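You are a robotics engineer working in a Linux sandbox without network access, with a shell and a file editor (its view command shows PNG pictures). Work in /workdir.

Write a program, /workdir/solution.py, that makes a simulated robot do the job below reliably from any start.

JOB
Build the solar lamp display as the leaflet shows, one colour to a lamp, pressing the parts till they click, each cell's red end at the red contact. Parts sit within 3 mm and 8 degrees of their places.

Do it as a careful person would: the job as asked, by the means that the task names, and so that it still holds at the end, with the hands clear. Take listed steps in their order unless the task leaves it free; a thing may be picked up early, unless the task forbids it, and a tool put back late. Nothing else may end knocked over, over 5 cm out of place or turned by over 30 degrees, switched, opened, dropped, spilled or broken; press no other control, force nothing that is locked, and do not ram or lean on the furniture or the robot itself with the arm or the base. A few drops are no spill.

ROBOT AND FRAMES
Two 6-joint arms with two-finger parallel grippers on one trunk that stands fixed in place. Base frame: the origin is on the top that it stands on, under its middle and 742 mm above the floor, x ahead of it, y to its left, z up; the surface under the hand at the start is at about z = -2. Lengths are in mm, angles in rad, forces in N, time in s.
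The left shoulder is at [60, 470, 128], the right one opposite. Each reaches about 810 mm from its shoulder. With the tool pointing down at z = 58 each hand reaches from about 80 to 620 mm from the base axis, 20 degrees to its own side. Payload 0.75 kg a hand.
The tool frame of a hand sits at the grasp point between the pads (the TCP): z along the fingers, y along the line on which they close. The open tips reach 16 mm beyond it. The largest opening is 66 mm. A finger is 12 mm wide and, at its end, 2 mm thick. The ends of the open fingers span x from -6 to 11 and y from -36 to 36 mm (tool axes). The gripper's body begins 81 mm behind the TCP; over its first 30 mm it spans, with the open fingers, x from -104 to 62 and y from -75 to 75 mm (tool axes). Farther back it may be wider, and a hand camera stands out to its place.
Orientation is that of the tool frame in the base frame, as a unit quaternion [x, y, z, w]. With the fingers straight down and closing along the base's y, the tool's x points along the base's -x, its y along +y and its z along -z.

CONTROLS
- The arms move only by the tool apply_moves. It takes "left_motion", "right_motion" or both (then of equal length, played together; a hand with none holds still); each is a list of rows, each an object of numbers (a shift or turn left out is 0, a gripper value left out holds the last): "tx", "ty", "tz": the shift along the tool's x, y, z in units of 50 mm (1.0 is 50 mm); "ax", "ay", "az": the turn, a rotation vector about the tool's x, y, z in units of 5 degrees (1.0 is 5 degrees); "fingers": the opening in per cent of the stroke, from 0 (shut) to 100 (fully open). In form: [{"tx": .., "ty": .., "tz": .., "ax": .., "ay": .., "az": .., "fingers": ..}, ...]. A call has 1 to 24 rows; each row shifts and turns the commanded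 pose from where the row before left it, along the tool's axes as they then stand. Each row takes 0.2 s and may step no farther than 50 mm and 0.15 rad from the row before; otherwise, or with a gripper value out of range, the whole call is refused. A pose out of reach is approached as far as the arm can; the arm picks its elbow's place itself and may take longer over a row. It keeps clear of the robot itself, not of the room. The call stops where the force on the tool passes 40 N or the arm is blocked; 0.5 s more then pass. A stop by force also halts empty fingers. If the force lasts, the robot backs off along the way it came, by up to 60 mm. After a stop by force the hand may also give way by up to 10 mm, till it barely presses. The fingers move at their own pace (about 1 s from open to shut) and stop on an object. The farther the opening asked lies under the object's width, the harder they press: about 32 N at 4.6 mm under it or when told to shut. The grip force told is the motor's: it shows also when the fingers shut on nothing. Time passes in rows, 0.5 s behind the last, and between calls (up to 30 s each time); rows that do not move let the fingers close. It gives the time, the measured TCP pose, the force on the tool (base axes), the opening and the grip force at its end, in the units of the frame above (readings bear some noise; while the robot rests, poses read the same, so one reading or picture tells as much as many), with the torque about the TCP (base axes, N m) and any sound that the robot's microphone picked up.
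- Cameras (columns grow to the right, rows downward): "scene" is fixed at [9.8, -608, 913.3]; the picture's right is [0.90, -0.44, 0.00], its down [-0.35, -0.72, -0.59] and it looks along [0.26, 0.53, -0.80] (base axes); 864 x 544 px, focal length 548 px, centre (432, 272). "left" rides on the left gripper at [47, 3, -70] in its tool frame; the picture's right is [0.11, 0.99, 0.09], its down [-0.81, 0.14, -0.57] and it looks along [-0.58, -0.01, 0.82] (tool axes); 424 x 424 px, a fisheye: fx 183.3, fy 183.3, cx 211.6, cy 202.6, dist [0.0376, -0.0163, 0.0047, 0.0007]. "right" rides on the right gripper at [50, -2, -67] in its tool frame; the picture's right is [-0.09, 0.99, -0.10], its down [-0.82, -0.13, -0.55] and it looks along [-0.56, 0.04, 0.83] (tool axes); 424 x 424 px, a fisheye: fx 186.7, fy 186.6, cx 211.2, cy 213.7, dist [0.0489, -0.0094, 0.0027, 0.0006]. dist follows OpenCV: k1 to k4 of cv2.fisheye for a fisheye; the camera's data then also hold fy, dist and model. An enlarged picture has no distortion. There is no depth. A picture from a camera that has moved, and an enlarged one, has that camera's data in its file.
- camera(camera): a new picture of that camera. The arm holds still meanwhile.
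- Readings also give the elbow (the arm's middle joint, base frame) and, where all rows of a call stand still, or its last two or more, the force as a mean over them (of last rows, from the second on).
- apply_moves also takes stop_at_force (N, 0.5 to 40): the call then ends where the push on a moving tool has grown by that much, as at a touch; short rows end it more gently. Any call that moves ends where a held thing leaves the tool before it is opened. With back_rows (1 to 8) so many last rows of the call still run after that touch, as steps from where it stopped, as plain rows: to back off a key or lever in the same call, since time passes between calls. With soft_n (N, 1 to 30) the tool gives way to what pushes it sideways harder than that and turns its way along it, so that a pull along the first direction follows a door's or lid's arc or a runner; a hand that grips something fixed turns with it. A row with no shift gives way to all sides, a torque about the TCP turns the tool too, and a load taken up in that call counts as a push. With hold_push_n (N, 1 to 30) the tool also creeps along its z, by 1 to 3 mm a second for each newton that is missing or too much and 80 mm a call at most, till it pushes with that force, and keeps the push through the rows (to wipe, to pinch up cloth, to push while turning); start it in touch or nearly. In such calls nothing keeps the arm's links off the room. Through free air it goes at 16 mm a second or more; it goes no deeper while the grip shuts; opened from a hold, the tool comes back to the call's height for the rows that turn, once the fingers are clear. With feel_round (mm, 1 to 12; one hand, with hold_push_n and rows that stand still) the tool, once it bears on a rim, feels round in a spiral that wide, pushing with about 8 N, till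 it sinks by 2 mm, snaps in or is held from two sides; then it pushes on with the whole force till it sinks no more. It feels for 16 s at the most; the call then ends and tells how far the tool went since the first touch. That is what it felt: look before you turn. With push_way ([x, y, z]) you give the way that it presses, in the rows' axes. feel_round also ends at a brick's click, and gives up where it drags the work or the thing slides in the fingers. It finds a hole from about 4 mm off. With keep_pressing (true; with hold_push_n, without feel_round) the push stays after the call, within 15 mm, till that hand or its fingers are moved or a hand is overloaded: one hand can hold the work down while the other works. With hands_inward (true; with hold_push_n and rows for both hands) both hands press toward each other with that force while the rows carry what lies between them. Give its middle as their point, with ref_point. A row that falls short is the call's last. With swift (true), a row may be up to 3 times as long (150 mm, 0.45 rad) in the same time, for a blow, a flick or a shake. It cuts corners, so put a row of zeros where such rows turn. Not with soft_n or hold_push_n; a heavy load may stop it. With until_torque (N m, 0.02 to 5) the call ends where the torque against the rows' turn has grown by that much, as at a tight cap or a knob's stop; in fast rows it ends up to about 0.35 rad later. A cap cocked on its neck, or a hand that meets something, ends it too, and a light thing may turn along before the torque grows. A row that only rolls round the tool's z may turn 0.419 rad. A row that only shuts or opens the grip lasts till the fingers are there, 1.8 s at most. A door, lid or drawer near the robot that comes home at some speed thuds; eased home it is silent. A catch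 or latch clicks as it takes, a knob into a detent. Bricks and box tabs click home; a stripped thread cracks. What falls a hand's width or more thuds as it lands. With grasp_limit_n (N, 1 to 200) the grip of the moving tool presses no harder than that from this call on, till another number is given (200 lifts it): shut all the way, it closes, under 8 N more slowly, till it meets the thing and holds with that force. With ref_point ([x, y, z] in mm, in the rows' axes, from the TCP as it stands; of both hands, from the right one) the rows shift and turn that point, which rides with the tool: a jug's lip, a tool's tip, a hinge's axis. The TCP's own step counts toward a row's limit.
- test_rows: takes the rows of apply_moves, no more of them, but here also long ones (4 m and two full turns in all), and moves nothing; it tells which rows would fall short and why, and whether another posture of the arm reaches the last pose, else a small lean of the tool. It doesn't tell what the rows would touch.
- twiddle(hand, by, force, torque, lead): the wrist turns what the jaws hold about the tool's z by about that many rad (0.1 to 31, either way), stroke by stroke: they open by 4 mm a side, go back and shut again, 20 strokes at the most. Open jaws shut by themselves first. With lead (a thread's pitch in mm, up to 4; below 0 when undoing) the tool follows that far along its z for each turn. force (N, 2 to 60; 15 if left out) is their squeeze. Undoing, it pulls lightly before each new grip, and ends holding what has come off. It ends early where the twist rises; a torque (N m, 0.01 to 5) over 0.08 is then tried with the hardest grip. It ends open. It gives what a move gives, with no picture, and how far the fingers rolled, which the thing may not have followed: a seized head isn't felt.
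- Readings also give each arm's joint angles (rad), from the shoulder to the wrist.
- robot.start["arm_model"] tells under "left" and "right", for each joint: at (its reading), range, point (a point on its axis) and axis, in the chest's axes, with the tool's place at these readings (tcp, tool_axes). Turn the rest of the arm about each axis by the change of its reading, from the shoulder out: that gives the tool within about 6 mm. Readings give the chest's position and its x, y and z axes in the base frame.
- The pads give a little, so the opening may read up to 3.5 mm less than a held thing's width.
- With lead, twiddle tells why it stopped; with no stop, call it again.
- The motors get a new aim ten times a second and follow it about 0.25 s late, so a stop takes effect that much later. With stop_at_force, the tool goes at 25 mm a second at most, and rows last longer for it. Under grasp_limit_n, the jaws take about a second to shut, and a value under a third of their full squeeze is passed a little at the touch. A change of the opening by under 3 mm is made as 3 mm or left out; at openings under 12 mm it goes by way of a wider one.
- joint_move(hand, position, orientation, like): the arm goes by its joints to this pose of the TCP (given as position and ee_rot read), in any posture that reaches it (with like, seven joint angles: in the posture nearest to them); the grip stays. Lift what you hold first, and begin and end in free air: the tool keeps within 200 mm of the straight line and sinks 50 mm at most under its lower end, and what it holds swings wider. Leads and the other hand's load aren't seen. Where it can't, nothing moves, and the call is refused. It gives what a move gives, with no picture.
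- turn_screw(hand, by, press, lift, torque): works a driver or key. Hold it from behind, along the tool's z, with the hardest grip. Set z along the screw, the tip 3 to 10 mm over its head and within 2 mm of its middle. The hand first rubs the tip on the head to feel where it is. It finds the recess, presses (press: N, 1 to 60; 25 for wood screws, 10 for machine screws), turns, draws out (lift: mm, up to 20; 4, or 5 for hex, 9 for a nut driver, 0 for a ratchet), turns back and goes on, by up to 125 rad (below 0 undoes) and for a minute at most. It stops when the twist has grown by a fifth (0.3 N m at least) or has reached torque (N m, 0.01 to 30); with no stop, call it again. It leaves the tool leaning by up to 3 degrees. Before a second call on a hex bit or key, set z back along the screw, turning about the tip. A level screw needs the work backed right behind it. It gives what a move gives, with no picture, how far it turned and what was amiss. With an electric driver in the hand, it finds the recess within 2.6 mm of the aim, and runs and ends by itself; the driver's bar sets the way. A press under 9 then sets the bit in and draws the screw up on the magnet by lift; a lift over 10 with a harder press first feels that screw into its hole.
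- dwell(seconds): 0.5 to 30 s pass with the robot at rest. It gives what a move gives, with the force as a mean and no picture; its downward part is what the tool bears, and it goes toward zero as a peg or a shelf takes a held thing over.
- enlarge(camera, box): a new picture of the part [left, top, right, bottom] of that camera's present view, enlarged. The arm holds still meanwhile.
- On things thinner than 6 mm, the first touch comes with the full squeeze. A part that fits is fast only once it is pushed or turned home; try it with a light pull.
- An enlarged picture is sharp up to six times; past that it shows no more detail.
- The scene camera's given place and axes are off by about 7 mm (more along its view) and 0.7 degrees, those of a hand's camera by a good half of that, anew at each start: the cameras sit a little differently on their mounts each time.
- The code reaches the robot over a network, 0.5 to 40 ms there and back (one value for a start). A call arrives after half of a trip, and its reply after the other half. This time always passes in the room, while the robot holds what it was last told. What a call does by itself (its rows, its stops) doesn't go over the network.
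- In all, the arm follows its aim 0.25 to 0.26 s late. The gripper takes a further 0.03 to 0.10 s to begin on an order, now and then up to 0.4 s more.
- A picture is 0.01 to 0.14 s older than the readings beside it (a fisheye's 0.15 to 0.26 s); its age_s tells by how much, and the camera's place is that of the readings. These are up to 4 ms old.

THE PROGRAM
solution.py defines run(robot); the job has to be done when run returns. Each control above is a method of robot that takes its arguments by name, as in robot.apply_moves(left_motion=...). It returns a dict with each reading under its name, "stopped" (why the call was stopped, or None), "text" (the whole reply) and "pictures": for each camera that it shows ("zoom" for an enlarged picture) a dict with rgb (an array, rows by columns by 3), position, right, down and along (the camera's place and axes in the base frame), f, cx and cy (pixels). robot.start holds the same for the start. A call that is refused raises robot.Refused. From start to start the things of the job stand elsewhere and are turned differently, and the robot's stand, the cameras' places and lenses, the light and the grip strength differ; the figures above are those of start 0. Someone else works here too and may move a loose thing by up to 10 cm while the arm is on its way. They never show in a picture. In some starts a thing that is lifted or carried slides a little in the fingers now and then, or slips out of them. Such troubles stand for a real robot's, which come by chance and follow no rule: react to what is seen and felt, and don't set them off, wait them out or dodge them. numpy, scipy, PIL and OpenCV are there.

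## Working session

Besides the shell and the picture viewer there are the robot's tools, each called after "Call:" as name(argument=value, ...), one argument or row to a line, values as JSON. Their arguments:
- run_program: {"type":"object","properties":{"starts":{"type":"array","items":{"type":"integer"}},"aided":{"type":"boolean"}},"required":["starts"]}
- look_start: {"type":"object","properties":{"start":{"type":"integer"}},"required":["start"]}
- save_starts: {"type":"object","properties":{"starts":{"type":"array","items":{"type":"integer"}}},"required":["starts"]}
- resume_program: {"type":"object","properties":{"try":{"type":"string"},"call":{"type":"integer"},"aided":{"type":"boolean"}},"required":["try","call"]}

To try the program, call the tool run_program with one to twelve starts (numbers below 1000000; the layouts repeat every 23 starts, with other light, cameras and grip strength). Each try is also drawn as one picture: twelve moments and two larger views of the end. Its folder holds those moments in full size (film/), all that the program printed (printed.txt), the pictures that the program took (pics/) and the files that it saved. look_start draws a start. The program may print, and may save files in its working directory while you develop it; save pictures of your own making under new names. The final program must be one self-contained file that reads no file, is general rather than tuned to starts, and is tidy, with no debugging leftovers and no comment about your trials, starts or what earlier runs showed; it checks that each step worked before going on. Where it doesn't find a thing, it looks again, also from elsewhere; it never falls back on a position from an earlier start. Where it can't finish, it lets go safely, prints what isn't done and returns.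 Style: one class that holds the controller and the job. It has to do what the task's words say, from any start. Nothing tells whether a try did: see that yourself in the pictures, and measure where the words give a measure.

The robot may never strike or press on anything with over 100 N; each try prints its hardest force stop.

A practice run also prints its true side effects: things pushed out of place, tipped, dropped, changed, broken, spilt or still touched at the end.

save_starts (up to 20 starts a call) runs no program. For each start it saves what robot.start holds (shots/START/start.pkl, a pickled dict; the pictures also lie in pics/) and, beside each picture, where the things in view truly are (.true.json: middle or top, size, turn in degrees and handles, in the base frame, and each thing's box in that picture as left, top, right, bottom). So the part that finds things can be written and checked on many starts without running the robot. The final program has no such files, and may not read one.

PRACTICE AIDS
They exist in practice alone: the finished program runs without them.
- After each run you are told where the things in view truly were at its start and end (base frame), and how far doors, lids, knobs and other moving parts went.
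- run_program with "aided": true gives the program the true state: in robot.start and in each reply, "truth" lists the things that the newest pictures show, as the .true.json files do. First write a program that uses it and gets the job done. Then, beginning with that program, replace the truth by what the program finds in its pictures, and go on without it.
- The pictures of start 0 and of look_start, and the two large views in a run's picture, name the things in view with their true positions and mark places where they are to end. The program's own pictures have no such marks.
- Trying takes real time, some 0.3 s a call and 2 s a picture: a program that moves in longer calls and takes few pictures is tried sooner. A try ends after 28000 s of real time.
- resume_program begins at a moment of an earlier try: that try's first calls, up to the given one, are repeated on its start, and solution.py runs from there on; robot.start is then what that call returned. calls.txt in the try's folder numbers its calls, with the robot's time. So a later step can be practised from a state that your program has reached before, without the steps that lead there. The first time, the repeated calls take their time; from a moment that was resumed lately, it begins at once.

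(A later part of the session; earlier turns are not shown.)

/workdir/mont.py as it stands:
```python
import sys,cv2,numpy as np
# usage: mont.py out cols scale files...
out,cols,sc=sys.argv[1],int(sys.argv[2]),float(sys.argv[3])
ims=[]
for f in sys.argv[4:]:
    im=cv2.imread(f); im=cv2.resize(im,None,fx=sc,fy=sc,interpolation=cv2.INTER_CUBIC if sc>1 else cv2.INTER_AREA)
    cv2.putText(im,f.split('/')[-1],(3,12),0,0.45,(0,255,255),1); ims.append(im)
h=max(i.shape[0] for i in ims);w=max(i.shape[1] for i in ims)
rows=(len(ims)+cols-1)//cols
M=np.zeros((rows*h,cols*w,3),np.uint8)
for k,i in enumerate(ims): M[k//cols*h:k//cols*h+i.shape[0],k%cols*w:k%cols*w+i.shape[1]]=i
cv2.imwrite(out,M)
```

View /workdir/v/a.png

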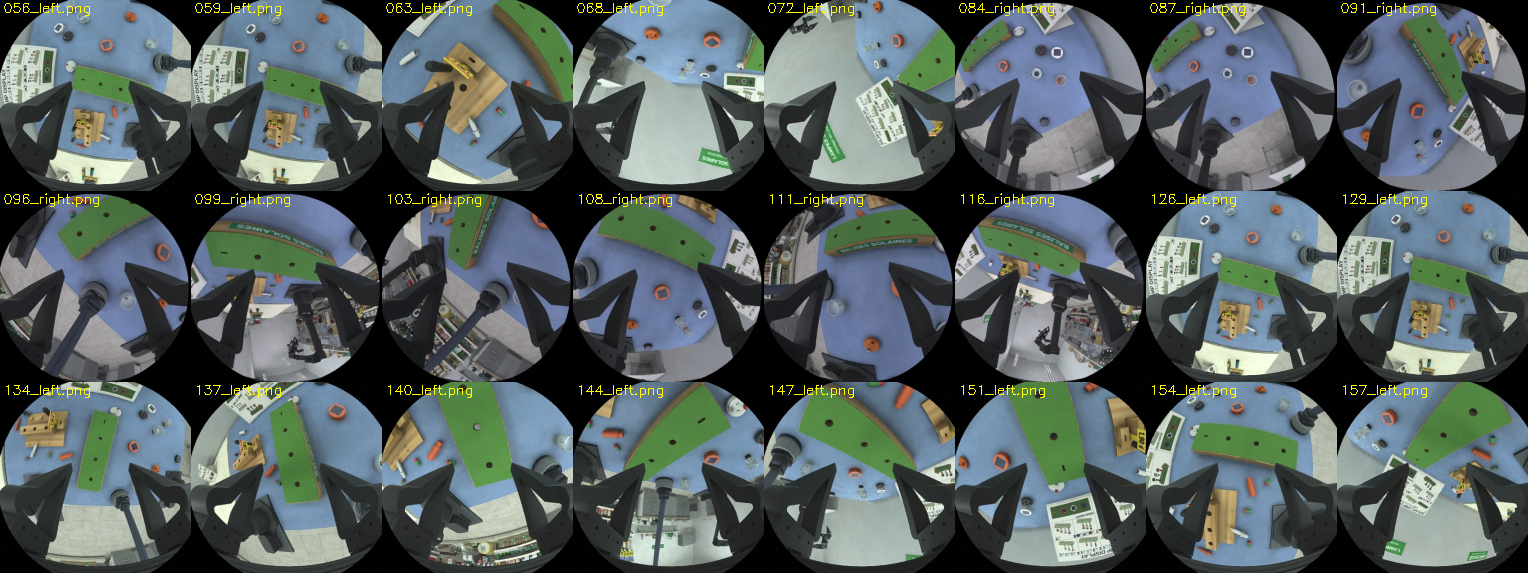

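```bash
cd /workdir && export OPENBLAS_NUM_THREADS=1 && python final.py && cp solution.py bak/final_057.py && cp -r src bak/src_057 && diff bak/final_054.py solution.py
```

```text
unused: ['__init__'] twice: {'fitted'}
unused local room {'self'}
unused local lose {'self'}
2033 lines
862a863,876
> def stand_in(view, guess, scale):
>     """Fits the stand near the guess, both ways round. A fit counts if all of its top is seen green but the holes."""
>     shape, green = moved(stand_shape(), np.eye(4), scale), colours_of(view)['green'] & view.usable
> 
>     def greenness(found, xs, ys):
>         points = scale * np.array(list(itertools.product(xs, ys, [STAND_TOP])))
>         return lookup(green, project(view, carry(found.pose, points))).mean()
> 
>     fits = [fit(shape, [view], pose, leeway(2 * DEG, (12, 12, 25)), guesses=4000)
>             for pose in (guess, guess @ turn(np.pi * Z))]
>     return max((each for each in fits if each.score > 0.5 and greenness(each, HOLES, [0]) == 0
>                 and greenness(each, range(-168, 169, 42), (-35, 35)) > 0.9), key=lambda each: each.score, default=None)
> 
> 
1231,1235c1245,1247
<         """Looks for the stand's green top; its dark holes tell which way round it is. Gives a view and the fit."""
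<         point, earlier = np.array([320.0, 0, STAND_TOP]), []
<         shape = moved(stand_shape(), np.eye(4), self.scale)
<         holes = self.scale * (np.outer(HOLES, X) + STAND_TOP * Z)
<         for _ in range(5):
---
>         """Looks for the stand's green top till a view shows all of it. Gives that view and the fit."""
>         point, earlier = carry(self.stand.pose if self.stand else shift(320 * X), STAND_TOP * Z), []
>         for _ in range(6):
1239,1244c1251,1253
<                 point, angle, _ = lie_of(on_level(view, pixels, self.table + holes[0, 2]))
<                 fits = [fit(shape, [view], level(shift(point), self.table) @ turn(way * Z),
<                             leeway(2 * DEG, (12, 12, 25)), guesses=4000) for way in (angle, angle + np.pi)]
<                 light = [np.median(lookup(shades_of(view)[2], project(view, carry(f.pose, holes)))) for f in fits]
<                 found = fits[np.argmin(light)]
<                 if found.score > 0.5 and np.ptp(light) > 0.25:
---
>                 point, angle, _ = lie_of(on_level(view, pixels, self.table + self.scale * STAND_TOP))
>                 found = stand_in(view, level(shift(point), self.table) @ turn(angle * Z), self.scale)
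>                 if found:
1265,1267c1274,1279
<                     sightings.append(Record(arm=arm, posture=self.read_posture(arm), camera=view.pose,
<                                             found=found, scale=self.scale))
<                     self.adjust(sightings)
---
>                     sighting = Record(arm=arm, posture=self.read_posture(arm), camera=view.pose,
>                                       found=found, scale=self.scale)
>                     if self.adjust(sightings + [sighting]):
>                         sightings.append(sighting)
>             if sum(sighting.arm is arm for sighting in sightings) < 5:
>                 raise RuntimeError('the %s hand did not see the stand well' % arm.name)
1270c1282
<         """Finds the joint offsets, the scale and the stand's pose that explain the sightings best."""
---
>         """Finds the joint offsets, the scale and the stand's pose that explain the sightings. Tells whether any do."""
1295a1308,1309
>         if result.cost > 30 + 5 * len(sightings):
>             return False
1298a1313
>         return True
```

Call:
run_program(
  starts=[116,117,118,119,120,121,122,123,124,125,126,127],
)

```text
start 116: the program ran to its end; ended at 1366 s after 989 calls; force stops 0; side effects: none; picture: runs/057_start116/film.png
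truly, at the start (base frame, mm): lamp display stand middle [288.0, -109.0, 26.0], turned 124.0 degrees; price sign middle [372.0, 141.0, 48.0], turned 6.0 degrees; black lamp spike middle [333.0, 67.0, 8.0], turned 92.0 degrees; black lamp tube middle [403.0, 173.0, 53.0], turned 157.0 degrees; black lamp lens middle [390.0, -659.0, 26.0], turned 148.0 degrees; black lamp head middle [477.0, -465.0, 12.0], turned -45.0 degrees; rechargeable cell middle [125.0, 355.0, 5.0], turned -35.0 degrees; black lamp lid middle [369.0, -351.0, 9.0], turned -75.0 degrees; white lamp spike middle [481.0, 246.0, 8.0], turned 62.0 degrees; white lamp tube middle [373.0, 404.0, 9.0], turned -49.0 degrees; white lamp lens middle [273.0, -583.0, 26.0], turned -175.0 degrees; white lamp head middle [289.0, -360.0, 12.0], turned -156.0 degrees; rechargeable cell middle [214.0, 254.0, 5.0], turned 69.0 degrees; white lamp lid middle [581.0, -500.0, 9.0], turned 70.0 degrees; orange lamp spike middle [249.0, 356.0, 8.0], turned 126.0 degrees; orange lamp tube middle [198.0, 97.0, 9.0], turned 130.0 degrees
truly, at the end (base frame, mm): lamp display stand middle [288.0, -109.0, 26.0], turned 124.0 degrees; price sign middle [219.0, -4.0, 67.0], turned -56.0 degrees; black lamp tube middle [353.0, -205.0, 105.0], turned -148.0 degrees; black lamp lens middle [353.0, -205.0, 166.0], turned -137.0 degrees; black lamp head middle [353.0, -205.0, 200.0], turned 123.0 degrees; black lamp lid middle [353.0, -205.0, 209.0], turned 124.0 degrees; white lamp lens middle [306.0, -136.0, 149.0], turned -116.0 degrees; white lamp head middle [306.0, -136.0, 183.0], turned 124.0 degrees; white lamp lid middle [306.0, -136.0, 192.0], turned 124.0 degrees; orange lamp spike middle [260.0, -66.0, 43.0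], turned 76.0 degrees; orange lamp tube middle [260.0, -66.0, 88.0], turned 49.0 degrees; orange lamp lens middle [260.0, -66.0, 132.0], turned -89.0 degrees; orange lamp head middle [260.0, -66.0, 166.0], turned 124.0 degrees; orange lamp lid middle [260.0, -66.0, 176.0], turned 123.0 degrees
Trying again: the white cell has slid in the fingers.
The display is built.

start 117: the program ran to its end; ended at 1428 s after 1007 calls; force stops 0; side effects: none; picture: runs/057_start117/film.png
truly, at the start (base frame, mm): lamp display stand middle [339.0, -58.0, 27.0], turned -83.0 degrees; price sign middle [378.0, 186.0, 53.0], turned 9.0 degrees; black lamp spike middle [442.0, 409.0, 6.0], turned 24.0 degrees; black lamp tube middle [411.0, 251.0, 58.0], turned -173.0 degrees; black lamp lens middle [419.0, -528.0, 27.0], turned 62.0 degrees; black lamp head middle [676.0, -425.0, 12.0], turned 13.0 degrees; rechargeable cell middle [191.0, 356.0, 3.0], turned 32.0 degrees; black lamp lid middle [515.0, -6.0, 8.0], turned -23.0 degrees; white lamp spike middle [446.0, 57.0, 7.0], turned -94.0 degrees; white lamp tube middle [500.0, 160.0, 8.0], turned 61.0 degrees; white lamp lens middle [545.0, -187.0, 27.0], turned 151.0 degrees; white lamp head middle [346.0, -342.0, 12.0], turned 1.0 degrees; rechargeable cell middle [252.0, 315.0, 12.0], turned 94.0 degrees; white lamp lid middle [482.0, -412.0, 8.0], turned -91.0 degrees; orange lamp spike middle [195.0, 303.0, 6.0], turned 3.0 degrees; orange lamp tube middle [260.0, 243.0, 16.0], turned -149.0 degrees
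truly, at the end (base frame, mm): lamp display stand middle [339.0, -58.0, 27.0], turned -83.0 degrees; price sign middle [356.0, -202.0, 75.0], turned -83.0 degrees; black lamp spike middle [323.0, 75.0, 48.0], turned -41.0 degrees; black lamp tube middle [323.0, 75.0, 119.0], turned 171.0 degrees; black lamp lens middle [323.0, 75.0, 189.0], turned 172.0 degrees; black lamp head middle [323.0, 75.0, 229.0], turned -83.0 degrees; black lamp lid middle [323.0, 75.0, 240.0], turned -83.0 degrees; white lamp spike middle [335.0, -21.0, 48.0], turned 27.0 degrees; white lamp tube middle [335.0, -21.0, 109.0], turned 51.0 degrees; white lamp lens middle [335.0, -21.0, 170.0], turned -176.0 degrees; white lamp head middle [335.0, -21.0, 209.0], turned -83.0 degrees; white lamp lid middle [335.0, -21.0, 220.0], turned -83.0 degrees; orange lamp spike middle [346.0, -117.0, 48.0], turned 146.0 degrees; orange lamp tube middle [346.0, -117.0, 100.0], turned 176.0 degrees; orange lamp lens middle [346.0, -117.0, 150.0], turned -146.0 degrees; orange lamp head middle [346.0, -117.0, 190.0], turned -83.0 degrees
Trying again: the orange lens is not where it was.
The display is built.

start 118: the program ran to its end; ended at 1352 s after 938 calls; force stops 0; side effects: none; picture: runs/057_start118/film.png
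truly, at the start (base frame, mm): lamp display stand middle [315.0, -35.0, 21.0], turned -27.0 degrees; price sign middle [393.0, 154.0, 44.0], turned 4.0 degrees; black lamp spike middle [222.0, 291.0, 2.0], turned 83.0 degrees; black lamp tube middle [431.0, 210.0, 48.0], turned -44.0 degrees; black lamp lens middle [391.0, -277.0, 21.0], turned -154.0 degrees; black lamp head middle [451.0, -344.0, 7.0], turned 149.0 degrees; rechargeable cell middle [250.0, 356.0, -1.0], turned -92.0 degrees; black lamp lid middle [247.0, -539.0, 4.0], turned 73.0 degrees; white lamp spike middle [519.0, 136.0, 2.0], turned 111.0 degrees; white lamp tube middle [536.0, 251.0, 3.0], turned 21.0 degrees; white lamp lens middle [214.0, -330.0, 21.0], turned -16.0 degrees; white lamp head middle [177.0, -636.0, 7.0], turned 99.0 degrees; rechargeable cell middle [313.0, 291.0, 7.0], turned 146.0 degrees; white lamp lid middle [138.0, -354.0, 4.0], turned 94.0 degrees; orange lamp spike middle [181.0, 136.0, 2.0], turned -156.0 degrees; orange lamp tube middle [230.0, 197.0, 3.0], turned 85.0 degrees
truly, at the end (base frame, mm): lamp display stand middle [315.0, -35.0, 21.0], turned -27.0 degrees; price sign middle [431.0, -92.0, 63.0], turned -27.0 degrees; black lamp tube middle [208.0, 19.0, 103.0], turned -70.0 degrees; black lamp lens middle [208.0, 19.0, 165.0], turned -147.0 degrees; black lamp head middle [208.0, 19.0, 200.0], turned -27.0 degrees; rechargeable cell middle [362.0, -59.0, 175.0], turned -27.0 degrees; black lamp lid middle [208.0, 19.0, 210.0], turned -27.0 degrees; white lamp tube middle [285.0, -20.0, 94.0], turned 54.0 degrees; white lamp lens middle [285.0, -20.0, 148.0], turned -59.0 degrees; white lamp head middle [285.0, -20.0, 183.0], turned -27.0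 degrees; rechargeable cell middle [285.0, -20.0, 192.0], turned -26.0 degrees; white lamp lid middle [285.0, -20.0, 193.0], turned -27.0 degrees; orange lamp spike middle [362.0, -59.0, 39.0], turned 43.0 degrees; orange lamp tube middle [362.0, -59.0, 85.0], turned -176.0 degrees; orange lamp lens middle [362.0, -59.0, 131.0], turned -38.0 degrees; orange lamp head middle [362.0, -59.0, 166.0], turned -27.0 degrees
The display is built.

start 119: the program ran to its end; ended at 1321 s after 938 calls; force stops 0; side effects: none; picture: runs/057_start119/film.png
truly, at the start (base frame, mm): lamp display stand middle [319.0, 8.0, 25.0], turned -88.0 degrees; price sign middle [368.0, 246.0, 49.0], turned 0.0 degrees; black lamp spike middle [473.0, 198.0, 5.0], turned -93.0 degrees; black lamp tube middle [408.0, 302.0, 54.0], turned 145.0 degrees; black lamp lens middle [132.0, -219.0, 25.0], turned -145.0 degrees; black lamp head middle [517.0, -165.0, 10.0], turned 158.0 degrees; rechargeable cell middle [114.0, 322.0, 3.0], turned 17.0 degrees; black lamp lid middle [288.0, -466.0, 7.0], turned 10.0 degrees; white lamp spike middle [474.0, 298.0, 5.0], turned 65.0 degrees; white lamp tube middle [405.0, 492.0, 7.0], turned -50.0 degrees; white lamp lens middle [322.0, -283.0, 25.0], turned -31.0 degrees; white lamp head middle [135.0, -320.0, 10.0], turned 132.0 degrees; rechargeable cell middle [67.0, 248.0, 3.0], turned -115.0 degrees; white lamp lid middle [420.0, -529.0, 7.0], turned -94.0 degrees; orange lamp spike middle [282.0, 482.0, 5.0], turned 8.0 degrees; orange lamp tube middle [455.0, 99.0, 7.0], turned -131.0 degrees
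truly, at the end (base frame, mm): lamp display stand middle [319.0, 8.0, 25.0], turned -88.0 degrees; price sign middle [325.0, -128.0, 69.0], turned -88.0 degrees; black lamp tube middle [314.0, 134.0, 111.0], turned 120.0 degrees; black lamp lens middle [314.0, 134.0, 177.0], turned 89.0 degrees; black lamp head middle [314.0, 134.0, 213.0], turned -87.0 degrees; rechargeable cell middle [322.0, -47.0, 187.0], turned -88.0 degrees; black lamp lid middle [314.0, 134.0, 224.0], turned -87.0 degrees; white lamp tube middle [318.0, 43.0, 102.0], turned -177.0 degrees; white lamp lens middle [318.0, 43.0, 158.0], turned 108.0 degrees; white lamp head middle [318.0, 43.0, 195.0], turned -87.0 degrees; rechargeable cell middle [314.0, 134.0, 223.0], turned -88.0 degrees; white lamp lid middle [318.0, 43.0, 206.0], turned 93.0 degrees; orange lamp spike middle [322.0, -47.0, 44.0], turned -159.0 degrees; orange lamp tube middle [322.0, -47.0, 93.0], turned -167.0 degrees; orange lamp lens middle [322.0, -47.0, 140.0], turned 121.0 degrees; orange lamp head middle [322.0, -47.0, 177.0], turned -87.0 degrees
The display is built.

start 120: the program ran to its end; ended at 1284 s after 957 calls; force stops 0; side effects: none; picture: runs/057_start120/film.png
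truly, at the start (base frame, mm): lamp display stand middle [348.0, 32.0, 22.0], turned -171.0 degrees; price sign middle [373.0, 233.0, 45.0], turned -3.0 degrees; black lamp spike middle [456.0, 417.0, 8.0], turned -23.0 degrees; black lamp tube middle [389.0, 273.0, 50.0], turned -124.0 degrees; black lamp lens middle [199.0, -436.0, 22.0], turned 166.0 degrees; black lamp head middle [347.0, -290.0, 7.0], turned -121.0 degrees; rechargeable cell middle [159.0, 316.0, 0.0], turned -1.0 degrees; black lamp lid middle [98.0, -106.0, 4.0], turned -67.0 degrees; white lamp spike middle [508.0, 282.0, 3.0], turned 44.0 degrees; white lamp tube middle [603.0, 305.0, 4.0], turned -124.0 degrees; white lamp lens middle [481.0, -165.0, 22.0], turned 37.0 degrees; white lamp head middle [166.0, -289.0, 7.0], turned 100.0 degrees; rechargeable cell middle [97.0, 194.0, 0.0], turned -50.0 degrees; white lamp lid middle [234.0, -240.0, 4.0], turned 152.0 degrees; orange lamp spike middle [420.0, 163.0, 3.0], turned 52.0 degrees; orange lamp tube middle [79.0, 285.0, 4.0], turned -118.0 degrees
truly, at the end (base frame, mm): lamp display stand middle [348.0, 32.0, 22.0], turned -171.0 degrees; price sign middle [216.0, 11.0, 65.0], turned 9.0 degrees; black lamp tube middle [469.0, 52.0, 106.0], turned -92.0 degrees; black lamp lens middle [469.0, 52.0, 170.0], turned 68.0 degrees; black lamp head middle [469.0, 52.0, 206.0], turned -172.0 degrees; black lamp lid middle [469.0, 52.0, 217.0], turned -171.0 degrees; white lamp tube middle [382.0, 37.0, 97.0], turned 54.0 degrees; white lamp lens middle [382.0, 37.0, 152.0], turned 24.0 degrees; white lamp head middle [382.0, 37.0, 189.0], turned -171.0 degrees; white lamp lid middle [382.0, 37.0, 199.0], turned 9.0 degrees;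 orange lamp spike middle [294.0, 23.0, 41.0], turned 84.0 degrees; orange lamp tube middle [294.0, 23.0, 88.0], turned 54.0 degrees; orange lamp lens middle [294.0, 23.0, 135.0], turned -110.0 degrees; orange lamp head middle [294.0, 23.0, 171.0], turned -170.0 degrees; orange lamp lid middle [294.0, 23.0, 181.0], turned -171.0 degrees; lamp parts rack middle [357.0, 325.0, 23.0], turned -93.0 degrees
Trying again: the orange lid is not where it was.
The display is built.

start 121: the program ran to its end; ended at 1409 s after 994 calls; force stops 0; side effects: none; picture: runs/057_start121/film.png
truly, at the start (base frame, mm): lamp display stand middle [378.0, -86.0, 26.0], turned 61.0 degrees; price sign middle [388.0, 160.0, 50.0], turned 1.0 degrees; black lamp spike middle [320.0, 149.0, 14.0], turned -37.0 degrees; black lamp tube middle [406.0, 203.0, 56.0], turned 75.0 degrees; black lamp lens middle [582.0, -538.0, 26.0], turned -124.0 degrees; black lamp head middle [124.0, -324.0, 11.0], turned 38.0 degrees; rechargeable cell middle [216.0, 475.0, 4.0], turned -177.0 degrees; black lamp lid middle [412.0, -547.0, 8.0], turned 111.0 degrees; white lamp spike middle [191.0, -14.0, 6.0], turned 57.0 degrees; white lamp tube middle [84.0, 247.0, 8.0], turned -131.0 degrees; white lamp lens middle [461.0, -284.0, 26.0], turned 106.0 degrees; white lamp head middle [244.0, -337.0, 11.0], turned -62.0 degrees; rechargeable cell middle [306.0, 264.0, 12.0], turned 9.0 degrees; white lamp lid middle [327.0, -400.0, 8.0], turned -89.0 degrees; orange lamp spike middle [488.0, 308.0, 7.0], turned -176.0 degrees; orange lamp tube middle [149.0, 102.0, 8.0], turned 101.0 degrees
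truly, at the end (base frame, mm): lamp display stand middle [378.0, -86.0, 26.0], turned 61.0 degrees; price sign middle [447.0, 33.0, 71.0], turned -119.0 degrees; black lamp tube middle [316.0, -197.0, 113.0], turned 161.0 degrees; black lamp lens middle [316.0, -197.0, 179.0], turned -62.0 degrees; black lamp head middle [316.0, -197.0, 216.0], turned 60.0 degrees; black lamp lid middle [316.0, -197.0, 227.0], turned 61.0 degrees; white lamp tube middle [361.0, -117.0, 104.0], turned 150.0 degrees; white lamp lens middle [361.0, -117.0, 161.0], turned 122.0 degrees; white lamp head middle [361.0, -117.0, 198.0], turned 61.0 degrees; white lamp lid middle [361.0, -117.0, 208.0], turned 61.0 degrees; orange lamp spike middle [406.0, -38.0, 46.0], turned 151.0 degrees; orange lamp tube middle [406.0, -38.0, 94.0], turned -176.0 degrees; orange lamp lens middle [406.0, -38.0, 142.0], turned -2.0 degrees; orange lamp head middle [406.0, -38.0, 179.0], turned 61.0 degrees; orange lamp lid middle [406.0, -38.0, 190.0], turned -120.0 degrees
The display is built.

start 122: the program ran to its end; ended at 1389 s after 973 calls; force stops 0; side effects: none; picture: runs/057_start122/film.png
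truly, at the start (base frame, mm): lamp display stand middle [310.0, -24.0, 24.0], turned 1.0 degrees; price sign middle [319.0, 179.0, 48.0], turned 1.0 degrees; black lamp spike middle [305.0, 96.0, 5.0], turned -177.0 degrees; black lamp tube middle [364.0, 209.0, 53.0], turned 24.0 degrees; black lamp lens middle [479.0, -328.0, 24.0], turned 123.0 degrees; black lamp head middle [333.0, -542.0, 10.0], turned -149.0 degrees; rechargeable cell middle [236.0, 331.0, 10.0], turned -113.0 degrees; black lamp lid middle [187.0, -201.0, 7.0], turned 11.0 degrees; white lamp spike middle [408.0, 155.0, 5.0], turned 3.0 degrees; white lamp tube middle [110.0, 258.0, 6.0], turned 84.0 degrees; white lamp lens middle [382.0, -307.0, 24.0], turned 57.0 degrees; white lamp head middle [602.0, -321.0, 10.0], turned -157.0 degrees; rechargeable cell middle [168.0, 250.0, 2.0], turned -68.0 degrees; white lamp lid middle [370.0, -227.0, 7.0], turned 116.0 degrees; orange lamp spike middle [443.0, 294.0, 5.0], turned 155.0 degrees; orange lamp tube middle [489.0, 141.0, 6.0], turned 93.0 degrees
truly, at the end (base frame, mm): lamp display stand middle [310.0, -24.0, 24.0], turned 1.0 degrees; price sign middle [447.0, -21.0, 69.0], turned 0.0 degrees; black lamp spike middle [184.0, -25.0, 44.0], turned 50.0 degrees; black lamp tube middle [184.0, -25.0, 110.0], turned 18.0 degrees; black lamp lens middle [184.0, -25.0, 176.0], turned -179.0 degrees; black lamp head middle [184.0, -25.0, 213.0], turned 0.0 degrees; black lamp lid middle [184.0, -25.0, 223.0], turned -179.0 degrees; white lamp spike middle [275.0, -24.0, 44.0], turned 121.0 degrees; white lamp tube middle [275.0, -24.0, 101.0], turned 61.0 degrees; white lamp lens middle [275.0, -24.0, 158.0], turned 115.0 degrees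; white lamp head middle [275.0, -24.0, 195.0], turned 1.0 degrees; white lamp lid middle [275.0, -24.0, 205.0], turned 1.0 degrees; orange lamp spike middle [366.0, -23.0, 44.0], turned 49.0 degrees; orange lamp tube middle [366.0, -23.0, 92.0], turned 149.0 degrees; orange lamp lens middle [366.0, -23.0, 140.0], turned -17.0 degrees; orange lamp head middle [366.0, -23.0, 177.0], turned 0.0 degrees
Trying again: the black spike did not come up.
Trying again: the black spike is not in the fingers.
Trying again: the orange lens is not where it was.
The display is built.

start 123: the program ran to its end; ended at 1227 s after 890 calls; force stops 0; side effects: none; picture: runs/057_start123/film.png
truly, at the start (base frame, mm): lamp display stand middle [268.0, 137.0, 21.0], turned -13.0 degrees; price sign middle [420.0, 333.0, 46.0], turned -5.0 degrees; black lamp tube middle [466.0, 362.0, 51.0], turned -157.0 degrees; black lamp lens middle [415.0, -218.0, 21.0], turned -34.0 degrees; black lamp head middle [508.0, -134.0, 5.0], turned -122.0 degrees; rechargeable cell middle [262.0, 533.0, -3.0], turned -89.0 degrees; black lamp lid middle [264.0, -475.0, 2.0], turned 110.0 degrees; white lamp spike middle [302.0, 470.0, 4.0], turned -134.0 degrees; white lamp tube middle [635.0, 414.0, 2.0], turned 51.0 degrees; white lamp lens middle [86.0, -87.0, 21.0], turned -160.0 degrees; white lamp head middle [487.0, 37.0, 5.0], turned -30.0 degrees; rechargeable cell middle [188.0, 273.0, -3.0], turned 42.0 degrees; white lamp lid middle [564.0, -194.0, 2.0], turned 142.0 degrees; orange lamp spike middle [480.0, 597.0, 0.0], turned 67.0 degrees; orange lamp tube middle [251.0, 286.0, 2.0], turned -77.0 degrees; orange lamp lens middle [490.0, -314.0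, 21.0], turned 67.0 degrees
truly, at the end (base frame, mm): lamp display stand middle [268.0, 137.0, 21.0], turned -13.0 degrees; price sign middle [407.0, 105.0, 67.0], turned 167.0 degrees; black lamp tube middle [141.0, 168.0, 110.0], turned -165.0 degrees; black lamp lens middle [141.0, 168.0, 179.0], turned -43.0 degrees; black lamp head middle [141.0, 168.0, 217.0], turned -13.0 degrees; black lamp lid middle [141.0, 168.0, 228.0], turned -13.0 degrees; white lamp tube middle [233.0, 146.0, 101.0], turned 66.0 degrees; white lamp lens middle [233.0, 146.0, 160.0], turned -150.0 degrees; white lamp head middle [233.0, 146.0, 198.0], turned -13.0 degrees; white lamp lid middle [233.0, 146.0, 209.0], turned 167.0 degrees; orange lamp spike middle [325.0, 124.0, 41.0], turned -95.0 degrees; orange lamp tube middle [325.0, 124.0, 91.0], turned 46.0 degrees; orange lamp lens middle [325.0, 124.0, 141.0], turned -170.0 degrees; orange lamp head middle [325.0, 124.0, 180.0], turned -13.0 degrees; orange lamp lid middle [325.0, 124.0, 190.0], turned 167.0 degrees; lamp parts rack middle [408.0, 408.0, 22.0], turned -96.0 degrees
The display is built.

start 124: the program ran to its end; ended at 1265 s after 920 calls; force stops 0; side effects: none; picture: runs/057_start124/film.png
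truly, at the start (base frame, mm): lamp display stand middle [321.0, -6.0, 28.0], turned -96.0 degrees; price sign middle [428.0, 227.0, 51.0], turned -2.0 degrees; black lamp spike middle [370.0, 472.0, 9.0], turned 100.0 degrees; black lamp tube middle [465.0, 302.0, 56.0], turned 91.0 degrees; black lamp lens middle [103.0, -319.0, 28.0], turned 37.0 degrees; black lamp head middle [477.0, -341.0, 14.0], turned 155.0 degrees; rechargeable cell middle [322.0, 469.0, 7.0], turned 164.0 degrees; black lamp lid middle [257.0, -556.0, 11.0], turned -133.0 degrees; white lamp spike middle [195.0, 149.0, 9.0], turned 177.0 degrees; white lamp tube middle [105.0, 184.0, 11.0], turned 62.0 degrees; white lamp lens middle [474.0, -99.0, 28.0], turned -165.0 degrees; white lamp head middle [152.0, -183.0, 14.0], turned -120.0 degrees; rechargeable cell middle [274.0, 323.0, 7.0], turned 101.0 degrees; white lamp lid middle [407.0, -486.0, 11.0], turned -92.0 degrees; orange lamp spike middle [207.0, 368.0, 9.0], turned 121.0 degrees; orange lamp tube middle [407.0, 450.0, 11.0], turned 4.0 degrees
truly, at the end (base frame, mm): lamp display stand middle [321.0, -6.0, 28.0], turned -96.0 degrees; price sign middle [309.0, -135.0, 70.0], turned -96.0 degrees; black lamp tube middle [334.0, 114.0, 110.0], turned 71.0 degrees; black lamp lens middle [334.0, 114.0, 173.0], turned 133.0 degrees; black lamp head middle [334.0, 114.0, 208.0], turned -96.0 degrees; rechargeable cell middle [334.0, 114.0, 217.0], turned -96.0 degrees; black lamp lid middle [334.0, 114.0, 218.0], turned 84.0 degrees; white lamp tube middle [325.0, 27.0, 102.0], turned 175.0 degrees; white lamp lens middle [325.0, 27.0, 156.0], turned -121.0 degrees; white lamp head middle [325.0, 27.0, 191.0], turned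 -95.0 degrees; rechargeable cell middle [325.0, 27.0, 200.0], turned -95.0 degrees; white lamp lid middle [325.0, 27.0, 201.0], turned 84.0 degrees; orange lamp spike middle [316.0, -59.0, 46.0], turned 176.0 degrees; orange lamp tube middle [316.0, -59.0, 93.0], turned -172.0 degrees; orange lamp lens middle [316.0, -59.0, 138.0], turned -61.0 degrees; orange lamp head middle [316.0, -59.0, 174.0], turned -96.0 degrees
The display is built.

start 125: the program ran to its end; ended at 1444 s after 1031 calls; force stops 0; side effects: none; picture: runs/057_start125/film.png
truly, at the start (base frame, mm): lamp display stand middle [318.0, 67.0, 25.0], turned -89.0 degrees; price sign middle [382.0, 333.0, 47.0], turned -4.0 degrees; black lamp spike middle [295.0, 582.0, 7.0], turned -24.0 degrees; black lamp tube middle [423.0, 385.0, 52.0], turned -94.0 degrees; black lamp lens middle [599.0, -229.0, 25.0], turned -8.0 degrees; black lamp head middle [322.0, -415.0, 12.0], turned -143.0 degrees; rechargeable cell middle [373.0, 597.0, 5.0], turned -61.0 degrees; black lamp lid middle [277.0, -227.0, 9.0], turned -135.0 degrees; white lamp spike middle [483.0, 411.0, 9.0], turned 80.0 degrees; white lamp tube middle [563.0, 245.0, 8.0], turned -101.0 degrees; white lamp lens middle [481.0, -403.0, 25.0], turned 142.0 degrees; white lamp head middle [435.0, 139.0, 12.0], turned 80.0 degrees; rechargeable cell middle [410.0, 440.0, 12.0], turned 58.0 degrees; white lamp lid middle [97.0, -256.0, 9.0], turned 177.0 degrees; orange lamp spike middle [477.0, 264.0, 7.0], turned -35.0 degrees; orange lamp tube middle [201.0, 223.0, 8.0], turned 75.0 degrees
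truly, at the end (base frame, mm): lamp display stand middle [318.0, 67.0, 25.0], turned -89.0 degrees; price sign middle [320.0, -58.0, 66.0], turned -89.0 degrees; black lamp spike middle [316.0, 182.0, 43.0], turned -117.0 degrees; black lamp tube middle [316.0, 182.0, 104.0], turned -122.0 degrees; black lamp lens middle [316.0, 182.0, 164.0], turned 64.0 degrees; black lamp head middle [316.0, 182.0, 198.0], turned -90.0 degrees; black lamp lid middle [316.0, 182.0, 208.0], turned -89.0 degrees; white lamp spike middle [317.0, 99.0, 43.0], turned -10.0 degrees; white lamp tube middle [317.0, 99.0, 96.0], turned -163.0 degrees; white lamp lens middle [317.0, 99.0, 148.0], turned -78.0 degrees; white lamp head middle [317.0, 99.0, 181.0], turned -88.0 degrees; rechargeable cell middle [316.0, 182.0, 207.0], turned -89.0 degrees; white lamp lid middle [317.0, 99.0, 191.0], turned -89.0 degrees; orange lamp spike middle [319.0, 16.0, 43.0], turned -179.0 degrees; orange lamp tube middle [319.0, 16.0, 87.0], turned 45.0 degrees; orange lamp lens middle [319.0, 16.0, 131.0], turned -119.0 degrees
Trying again: the white tube is not where it was.
Trying again: the orange lens did not go into its seat.
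Trying again: the orange lens did not go into its seat.
Trying again: the price sign did not go into its seat.
The display is built.

start 126: the program ran to its end; ended at 1456 s after 1006 calls; force stops 0; side effects: none; picture: runs/057_start126/film.png
truly, at the start (base frame, mm): lamp display stand middle [305.0, -135.0, 22.0], turned -90.0 degrees; price sign middle [388.0, 137.0, 46.0], turned -6.0 degrees; black lamp spike middle [592.0, 118.0, 3.0], turned -177.0 degrees; black lamp tube middle [433.0, 187.0, 51.0], turned 0.0 degrees; black lamp lens middle [139.0, -618.0, 22.0], turned 154.0 degrees; black lamp head middle [280.0, -538.0, 8.0], turned 146.0 degrees; rechargeable cell middle [344.0, 380.0, 0.0], turned 116.0 degrees; black lamp lid middle [419.0, -177.0, 5.0], turned -175.0 degrees; white lamp spike middle [451.0, 402.0, 3.0], turned 114.0 degrees; white lamp tube middle [551.0, 192.0, 4.0], turned -24.0 degrees; white lamp lens middle [465.0, -595.0, 22.0], turned 81.0 degrees; white lamp head middle [206.0, -58.0, 8.0], turned 87.0 degrees; rechargeable cell middle [151.0, 329.0, 0.0], turned -166.0 degrees; white lamp lid middle [471.0, -262.0, 5.0], turned 38.0 degrees; orange lamp spike middle [535.0, 278.0, 3.0], turned 136.0 degrees; orange lamp tube middle [531.0, -122.0, 4.0], turned 8.0 degrees
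truly, at the end (base frame, mm): lamp display stand middle [305.0, -135.0, 22.0], turned -90.0 degrees; price sign middle [305.0, -268.0, 65.0], turned -91.0 degrees; black lamp tube middle [306.0, -11.0, 106.0], turned -19.0 degrees; black lamp lens middle [306.0, -11.0, 171.0], turned 180.0 degrees; black lamp head middle [306.0, -11.0, 207.0], turned -90.0 degrees; rechargeable cell middle [305.0, -189.0, 181.0], turned -90.0 degrees; black lamp lid middle [306.0, -11.0, 217.0], turned 90.0 degrees; white lamp lens middle [305.0, -100.0, 153.0], turned 160.0 degrees; white lamp head middle [305.0, -100.0, 189.0], turned -91.0 degrees; rechargeable cell middle [305.0, -100.0, 198.0], turned -92.0 degrees; white lamp lid middle [305.0, -100.0, 199.0], turned -90.0 degrees; orange lamp spike middle [305.0, -189.0, 41.0], turned 143.0 degrees; orange lamp tube middle [305.0, -189.0, 88.0], turned 174.0 degrees; orange lamp lens middle [305.0, -189.0, 135.0], turned -89.0 degrees; orange lamp head middle [305.0, -189.0, 171.0], turned -90.0 degrees; rechargeable cell middle [306.0, -11.0, 216.0], turned -90.0 degrees
Trying again: the orange cell is not where it was.
Trying again: the black lid is not seen at its seat.
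The display is built.

start 127: the program ran to its end; ended at 1321 s after 920 calls; force stops 0; side effects: none; picture: runs/057_start127/film.png
truly, at the start (base frame, mm): lamp display stand middle [251.0, -114.0, 28.0], turned -85.0 degrees; price sign middle [418.0, 169.0, 51.0], turned -1.0 degrees; black lamp spike middle [325.0, 203.0, 16.0], turned -49.0 degrees; black lamp tube middle [439.0, 234.0, 56.0], turned -175.0 degrees; black lamp lens middle [497.0, -362.0, 28.0], turned 90.0 degrees; black lamp head middle [296.0, -525.0, 13.0], turned -93.0 degrees; rechargeable cell middle [92.0, 320.0, 6.0], turned -166.0 degrees; black lamp lid middle [500.0, -523.0, 10.0], turned 10.0 degrees; white lamp spike middle [538.0, 87.0, 9.0], turned 25.0 degrees; white lamp tube middle [326.0, 164.0, 18.0], turned -32.0 degrees; white lamp lens middle [420.0, -362.0, 28.0], turned -140.0 degrees; white lamp head middle [391.0, -477.0, 13.0], turned -153.0 degrees; rechargeable cell middle [99.0, 194.0, 6.0], turned 103.0 degrees; white lamp lid middle [497.0, -116.0, 10.0], turned 38.0 degrees; orange lamp spike middle [476.0, 151.0, 15.0], turned -91.0 degrees; orange lamp tube middle [456.0, 59.0, 10.0], turned 124.0 degrees
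truly, at the end (base frame, mm): lamp display stand middle [251.0, -114.0, 28.0], turned -85.0 degrees; price sign middle [262.0, -247.0, 71.0], turned -86.0 degrees; black lamp tube middle [241.0, 8.0, 112.0], turned 156.0 degrees; black lamp lens middle [241.0, 8.0, 176.0], turned 149.0 degrees; black lamp head middle [241.0, 8.0, 212.0], turned -86.0 degrees; black lamp lid middle [241.0, 8.0, 222.0], turned -85.0 degrees; white lamp tube middle [248.0, -80.0, 103.0], turned 67.0 degrees; white lamp lens middle [248.0, -80.0, 158.0], turned -72.0 degrees; white lamp head middle [248.0, -80.0, 194.0], turned -86.0 degrees; rechargeable cell middle [241.0, 8.0, 221.0], turned -85.0 degrees; white lamp lid middle [248.0, -80.0, 204.0], turned 95.0 degrees; orange lamp spike middle [255.0, -168.0, 47.0], turned 152.0 degrees; orange lamp tube middle [255.0, -168.0, 94.0], turned 150.0 degrees; orange lamp lens middle [255.0, -168.0, 140.0], turned 69.0 degrees; orange lamp head middle [255.0, -168.0, 176.0], turned -86.0 degrees; rechargeable cell middle [248.0, -80.0, 203.0], turned -85.0 degrees
The display is built.
```

```bash
cd /workdir; cmp solution.py bak/final_057.py && cmp solution.py runs/057_start127/solution.py && echo "same file"; grep -n -E "#D|LOG|KEEP|truth|open\(|pickle" solution.py; ls runs/057_start116/film; ls runs | tail -3
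```

```text
same file
00_0s.png
01_44s.png
02_94s.png
03_138s.png
04_208s.png
05_339s.png
06_464s.png
07_706s.png
08_826s.png
09_966s.png
10_1194s.png
11_1366s.png
057_start125
057_start126
057_start127
```

View /workdir/runs/057_start125/film.png

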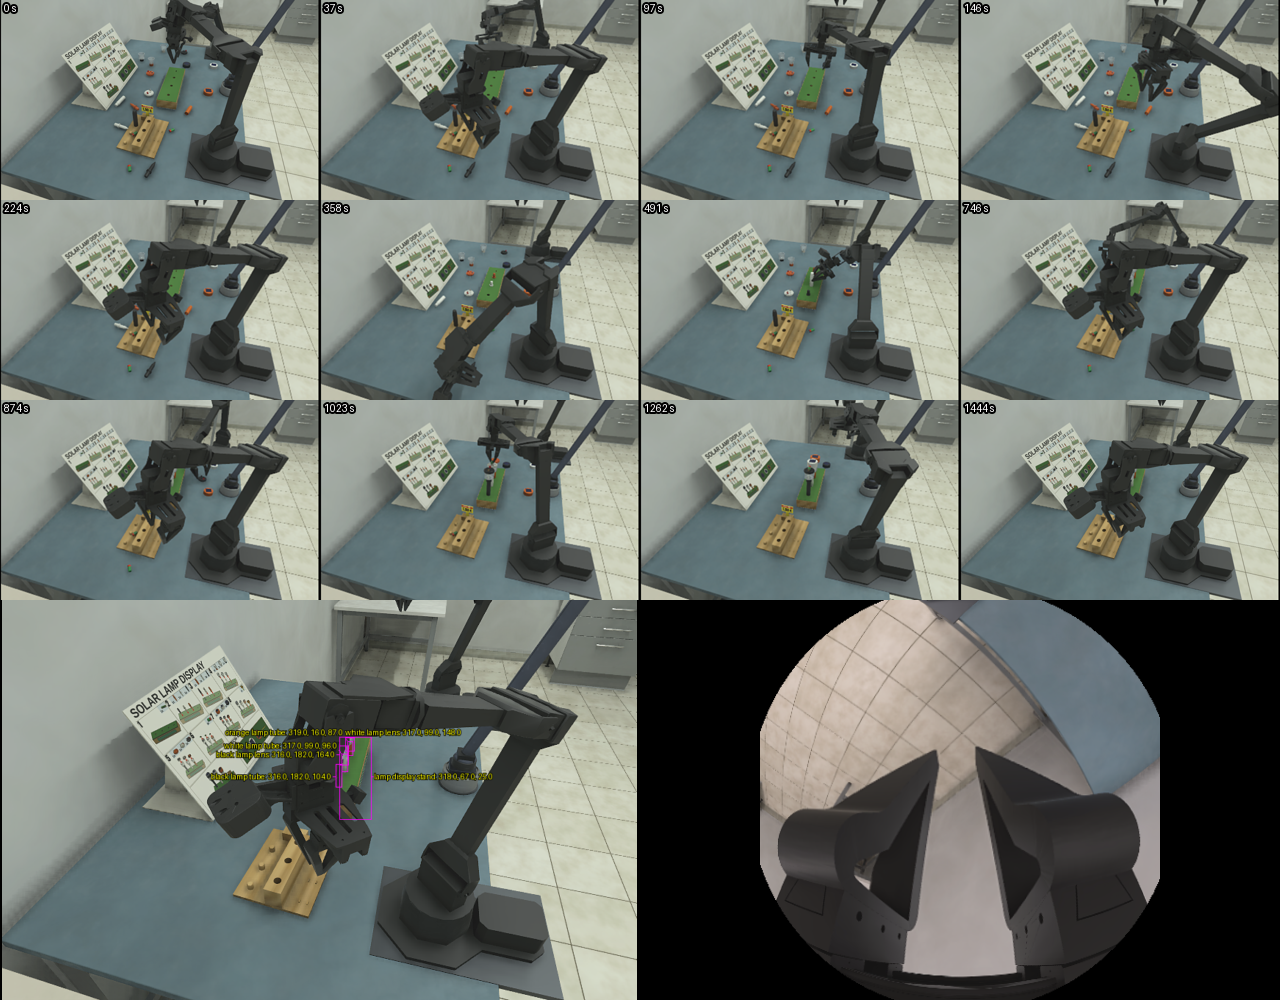

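```bash
cd /workdir && mkdir -p v/end && for s in $(seq 116 127); do cp runs/057_start$s/pics/$(ls runs/057_start$s/pics | grep -E '_(left|right)\.png' | sort -n | tail -2 | head -1) v/end/$s.png; done; python mont.py v/a.png 4 0.9 v/end/1*.png
python - <<'E'
import numpy as np
# stand x,y,z,yaw | sign x,y,z,yaw | per lamp (black, white, orange): x,y, z of tube,lens,head,lid (None = not listed)
N=None
T={116:((288,-109,26,124),(219,-4,67,-56),(353,-205,105,166,200,209),(306,-136,N,149,183,192),(260,-66,88,132,166,176)),
117:((339,-58,27,-83),(356,-202,75,-83),(323,75,119,189,229,240),(335,-21,109,170,209,220),(346,-117,100,150,190,N)),
118:((315,-35,21,-27),(431,-92,63,-27),(208,19,103,165,200,210),(285,-20,94,148,183,193),(362,-59,85,131,166,N)),
119:((319,8,25,-88),(325,-128,69,-88),(314,134,111,177,213,224),(318,43,102,158,195,206),(322,-47,93,140,177,N)),
120:((348,32,22,-171),(216,11,65,9),(469,52,106,170,206,217),(382,37,97,152,189,199),(294,23,88,135,171,181)),
121:((378,-86,26,61),(447,33,71,-119),(316,-197,113,179,216,227),(361,-117,104,161,198,208),(406,-38,94,142,179,190)),
122:((310,-24,24,1),(447,-21,69,0),(184,-25,110,176,213,223),(275,-24,101,158,195,205),(366,-23,92,140,177,N)),
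123:((268,137,21,-13),(407,105,67,167),(141,168,110,179,217,228),(233,146,101,160,198,209),(325,124,91,141,180,190)),
124:((321,-6,28,-96),(309,-135,70,-96),(334,114,110,173,208,218),(325,27,102,156,191,201),(316,-59,93,138,174,N)),
125:((318,67,25,-89),(320,-58,66,-89),(316,182,104,164,198,208),(317,99,96,148,181,191),(319,16,87,131,N,N)),
126:((305,-135,22,-90),(305,-268,65,-91),(306,-11,106,171,207,217),(305,-100,N,153,189,199),(305,-189,88,135,171,N)),
127:((251,-114,28,-85),(262,-247,71,-86),(241,8,112,176,212,222),(248,-80,103,158,194,204),(255,-168,94,140,176,N))}
for k,(st,sg,*L) in T.items():
    d=np.subtract(L[2][:2],L[0][:2]); s=np.linalg.norm(d)/180; u=d/np.linalg.norm(d)
    dz=[z-(st[2]+s*(n-29)) for l,t in zip(L,(100,82,64)) for z,n in zip(l[2:],(64+t/2,50+t+29,101+t+14.5,114+t+11.65)) if z]
    print(k,'scale %.3f'%s,'worst height miss %.1f'%max(dz,key=abs),'sign off %.1f mm, height %.1f, turn %d'%(np.linalg.norm(np.array(st[:2])+135*s*u-sg[:2]),sg[2]-st[2]-44*s,(sg[3]-st[3]+90)%180-90))
E
```

```text
116 scale 0.929 worst height miss 0.7 sign off 1.1 mm, height 0.1, turn 0
117 scale 1.074 worst height miss 1.7 sign off 0.2 mm, height 0.7, turn 0
118 scale 0.959 worst height miss 0.7 sign off 1.6 mm, height -0.2, turn 0
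119 scale 1.007 worst height miss 1.2 sign off 0.2 mm, height -0.3, turn 0
120 scale 0.985 worst height miss 1.2 sign off 1.1 mm, height -0.4, turn 0
121 scale 1.015 worst height miss 1.4 sign off 1.5 mm, height 0.3, turn 0
122 scale 1.011 worst height miss 0.8 sign off 1.6 mm, height 0.5, turn -1
123 scale 1.051 worst height miss 0.8 sign off 1.4 mm, height -0.2, turn 0
124 scale 0.966 worst height miss 0.6 sign off 1.7 mm, height -0.5, turn 0
125 scale 0.922 worst height miss 1.6 sign off 0.6 mm, height 0.4, turn 0
126 scale 0.989 worst height miss 0.7 sign off 0.9 mm, height -0.5, turn -1
127 scale 0.981 worst height miss 1.1 sign off 1.1 mm, height -0.2, turn -1
```

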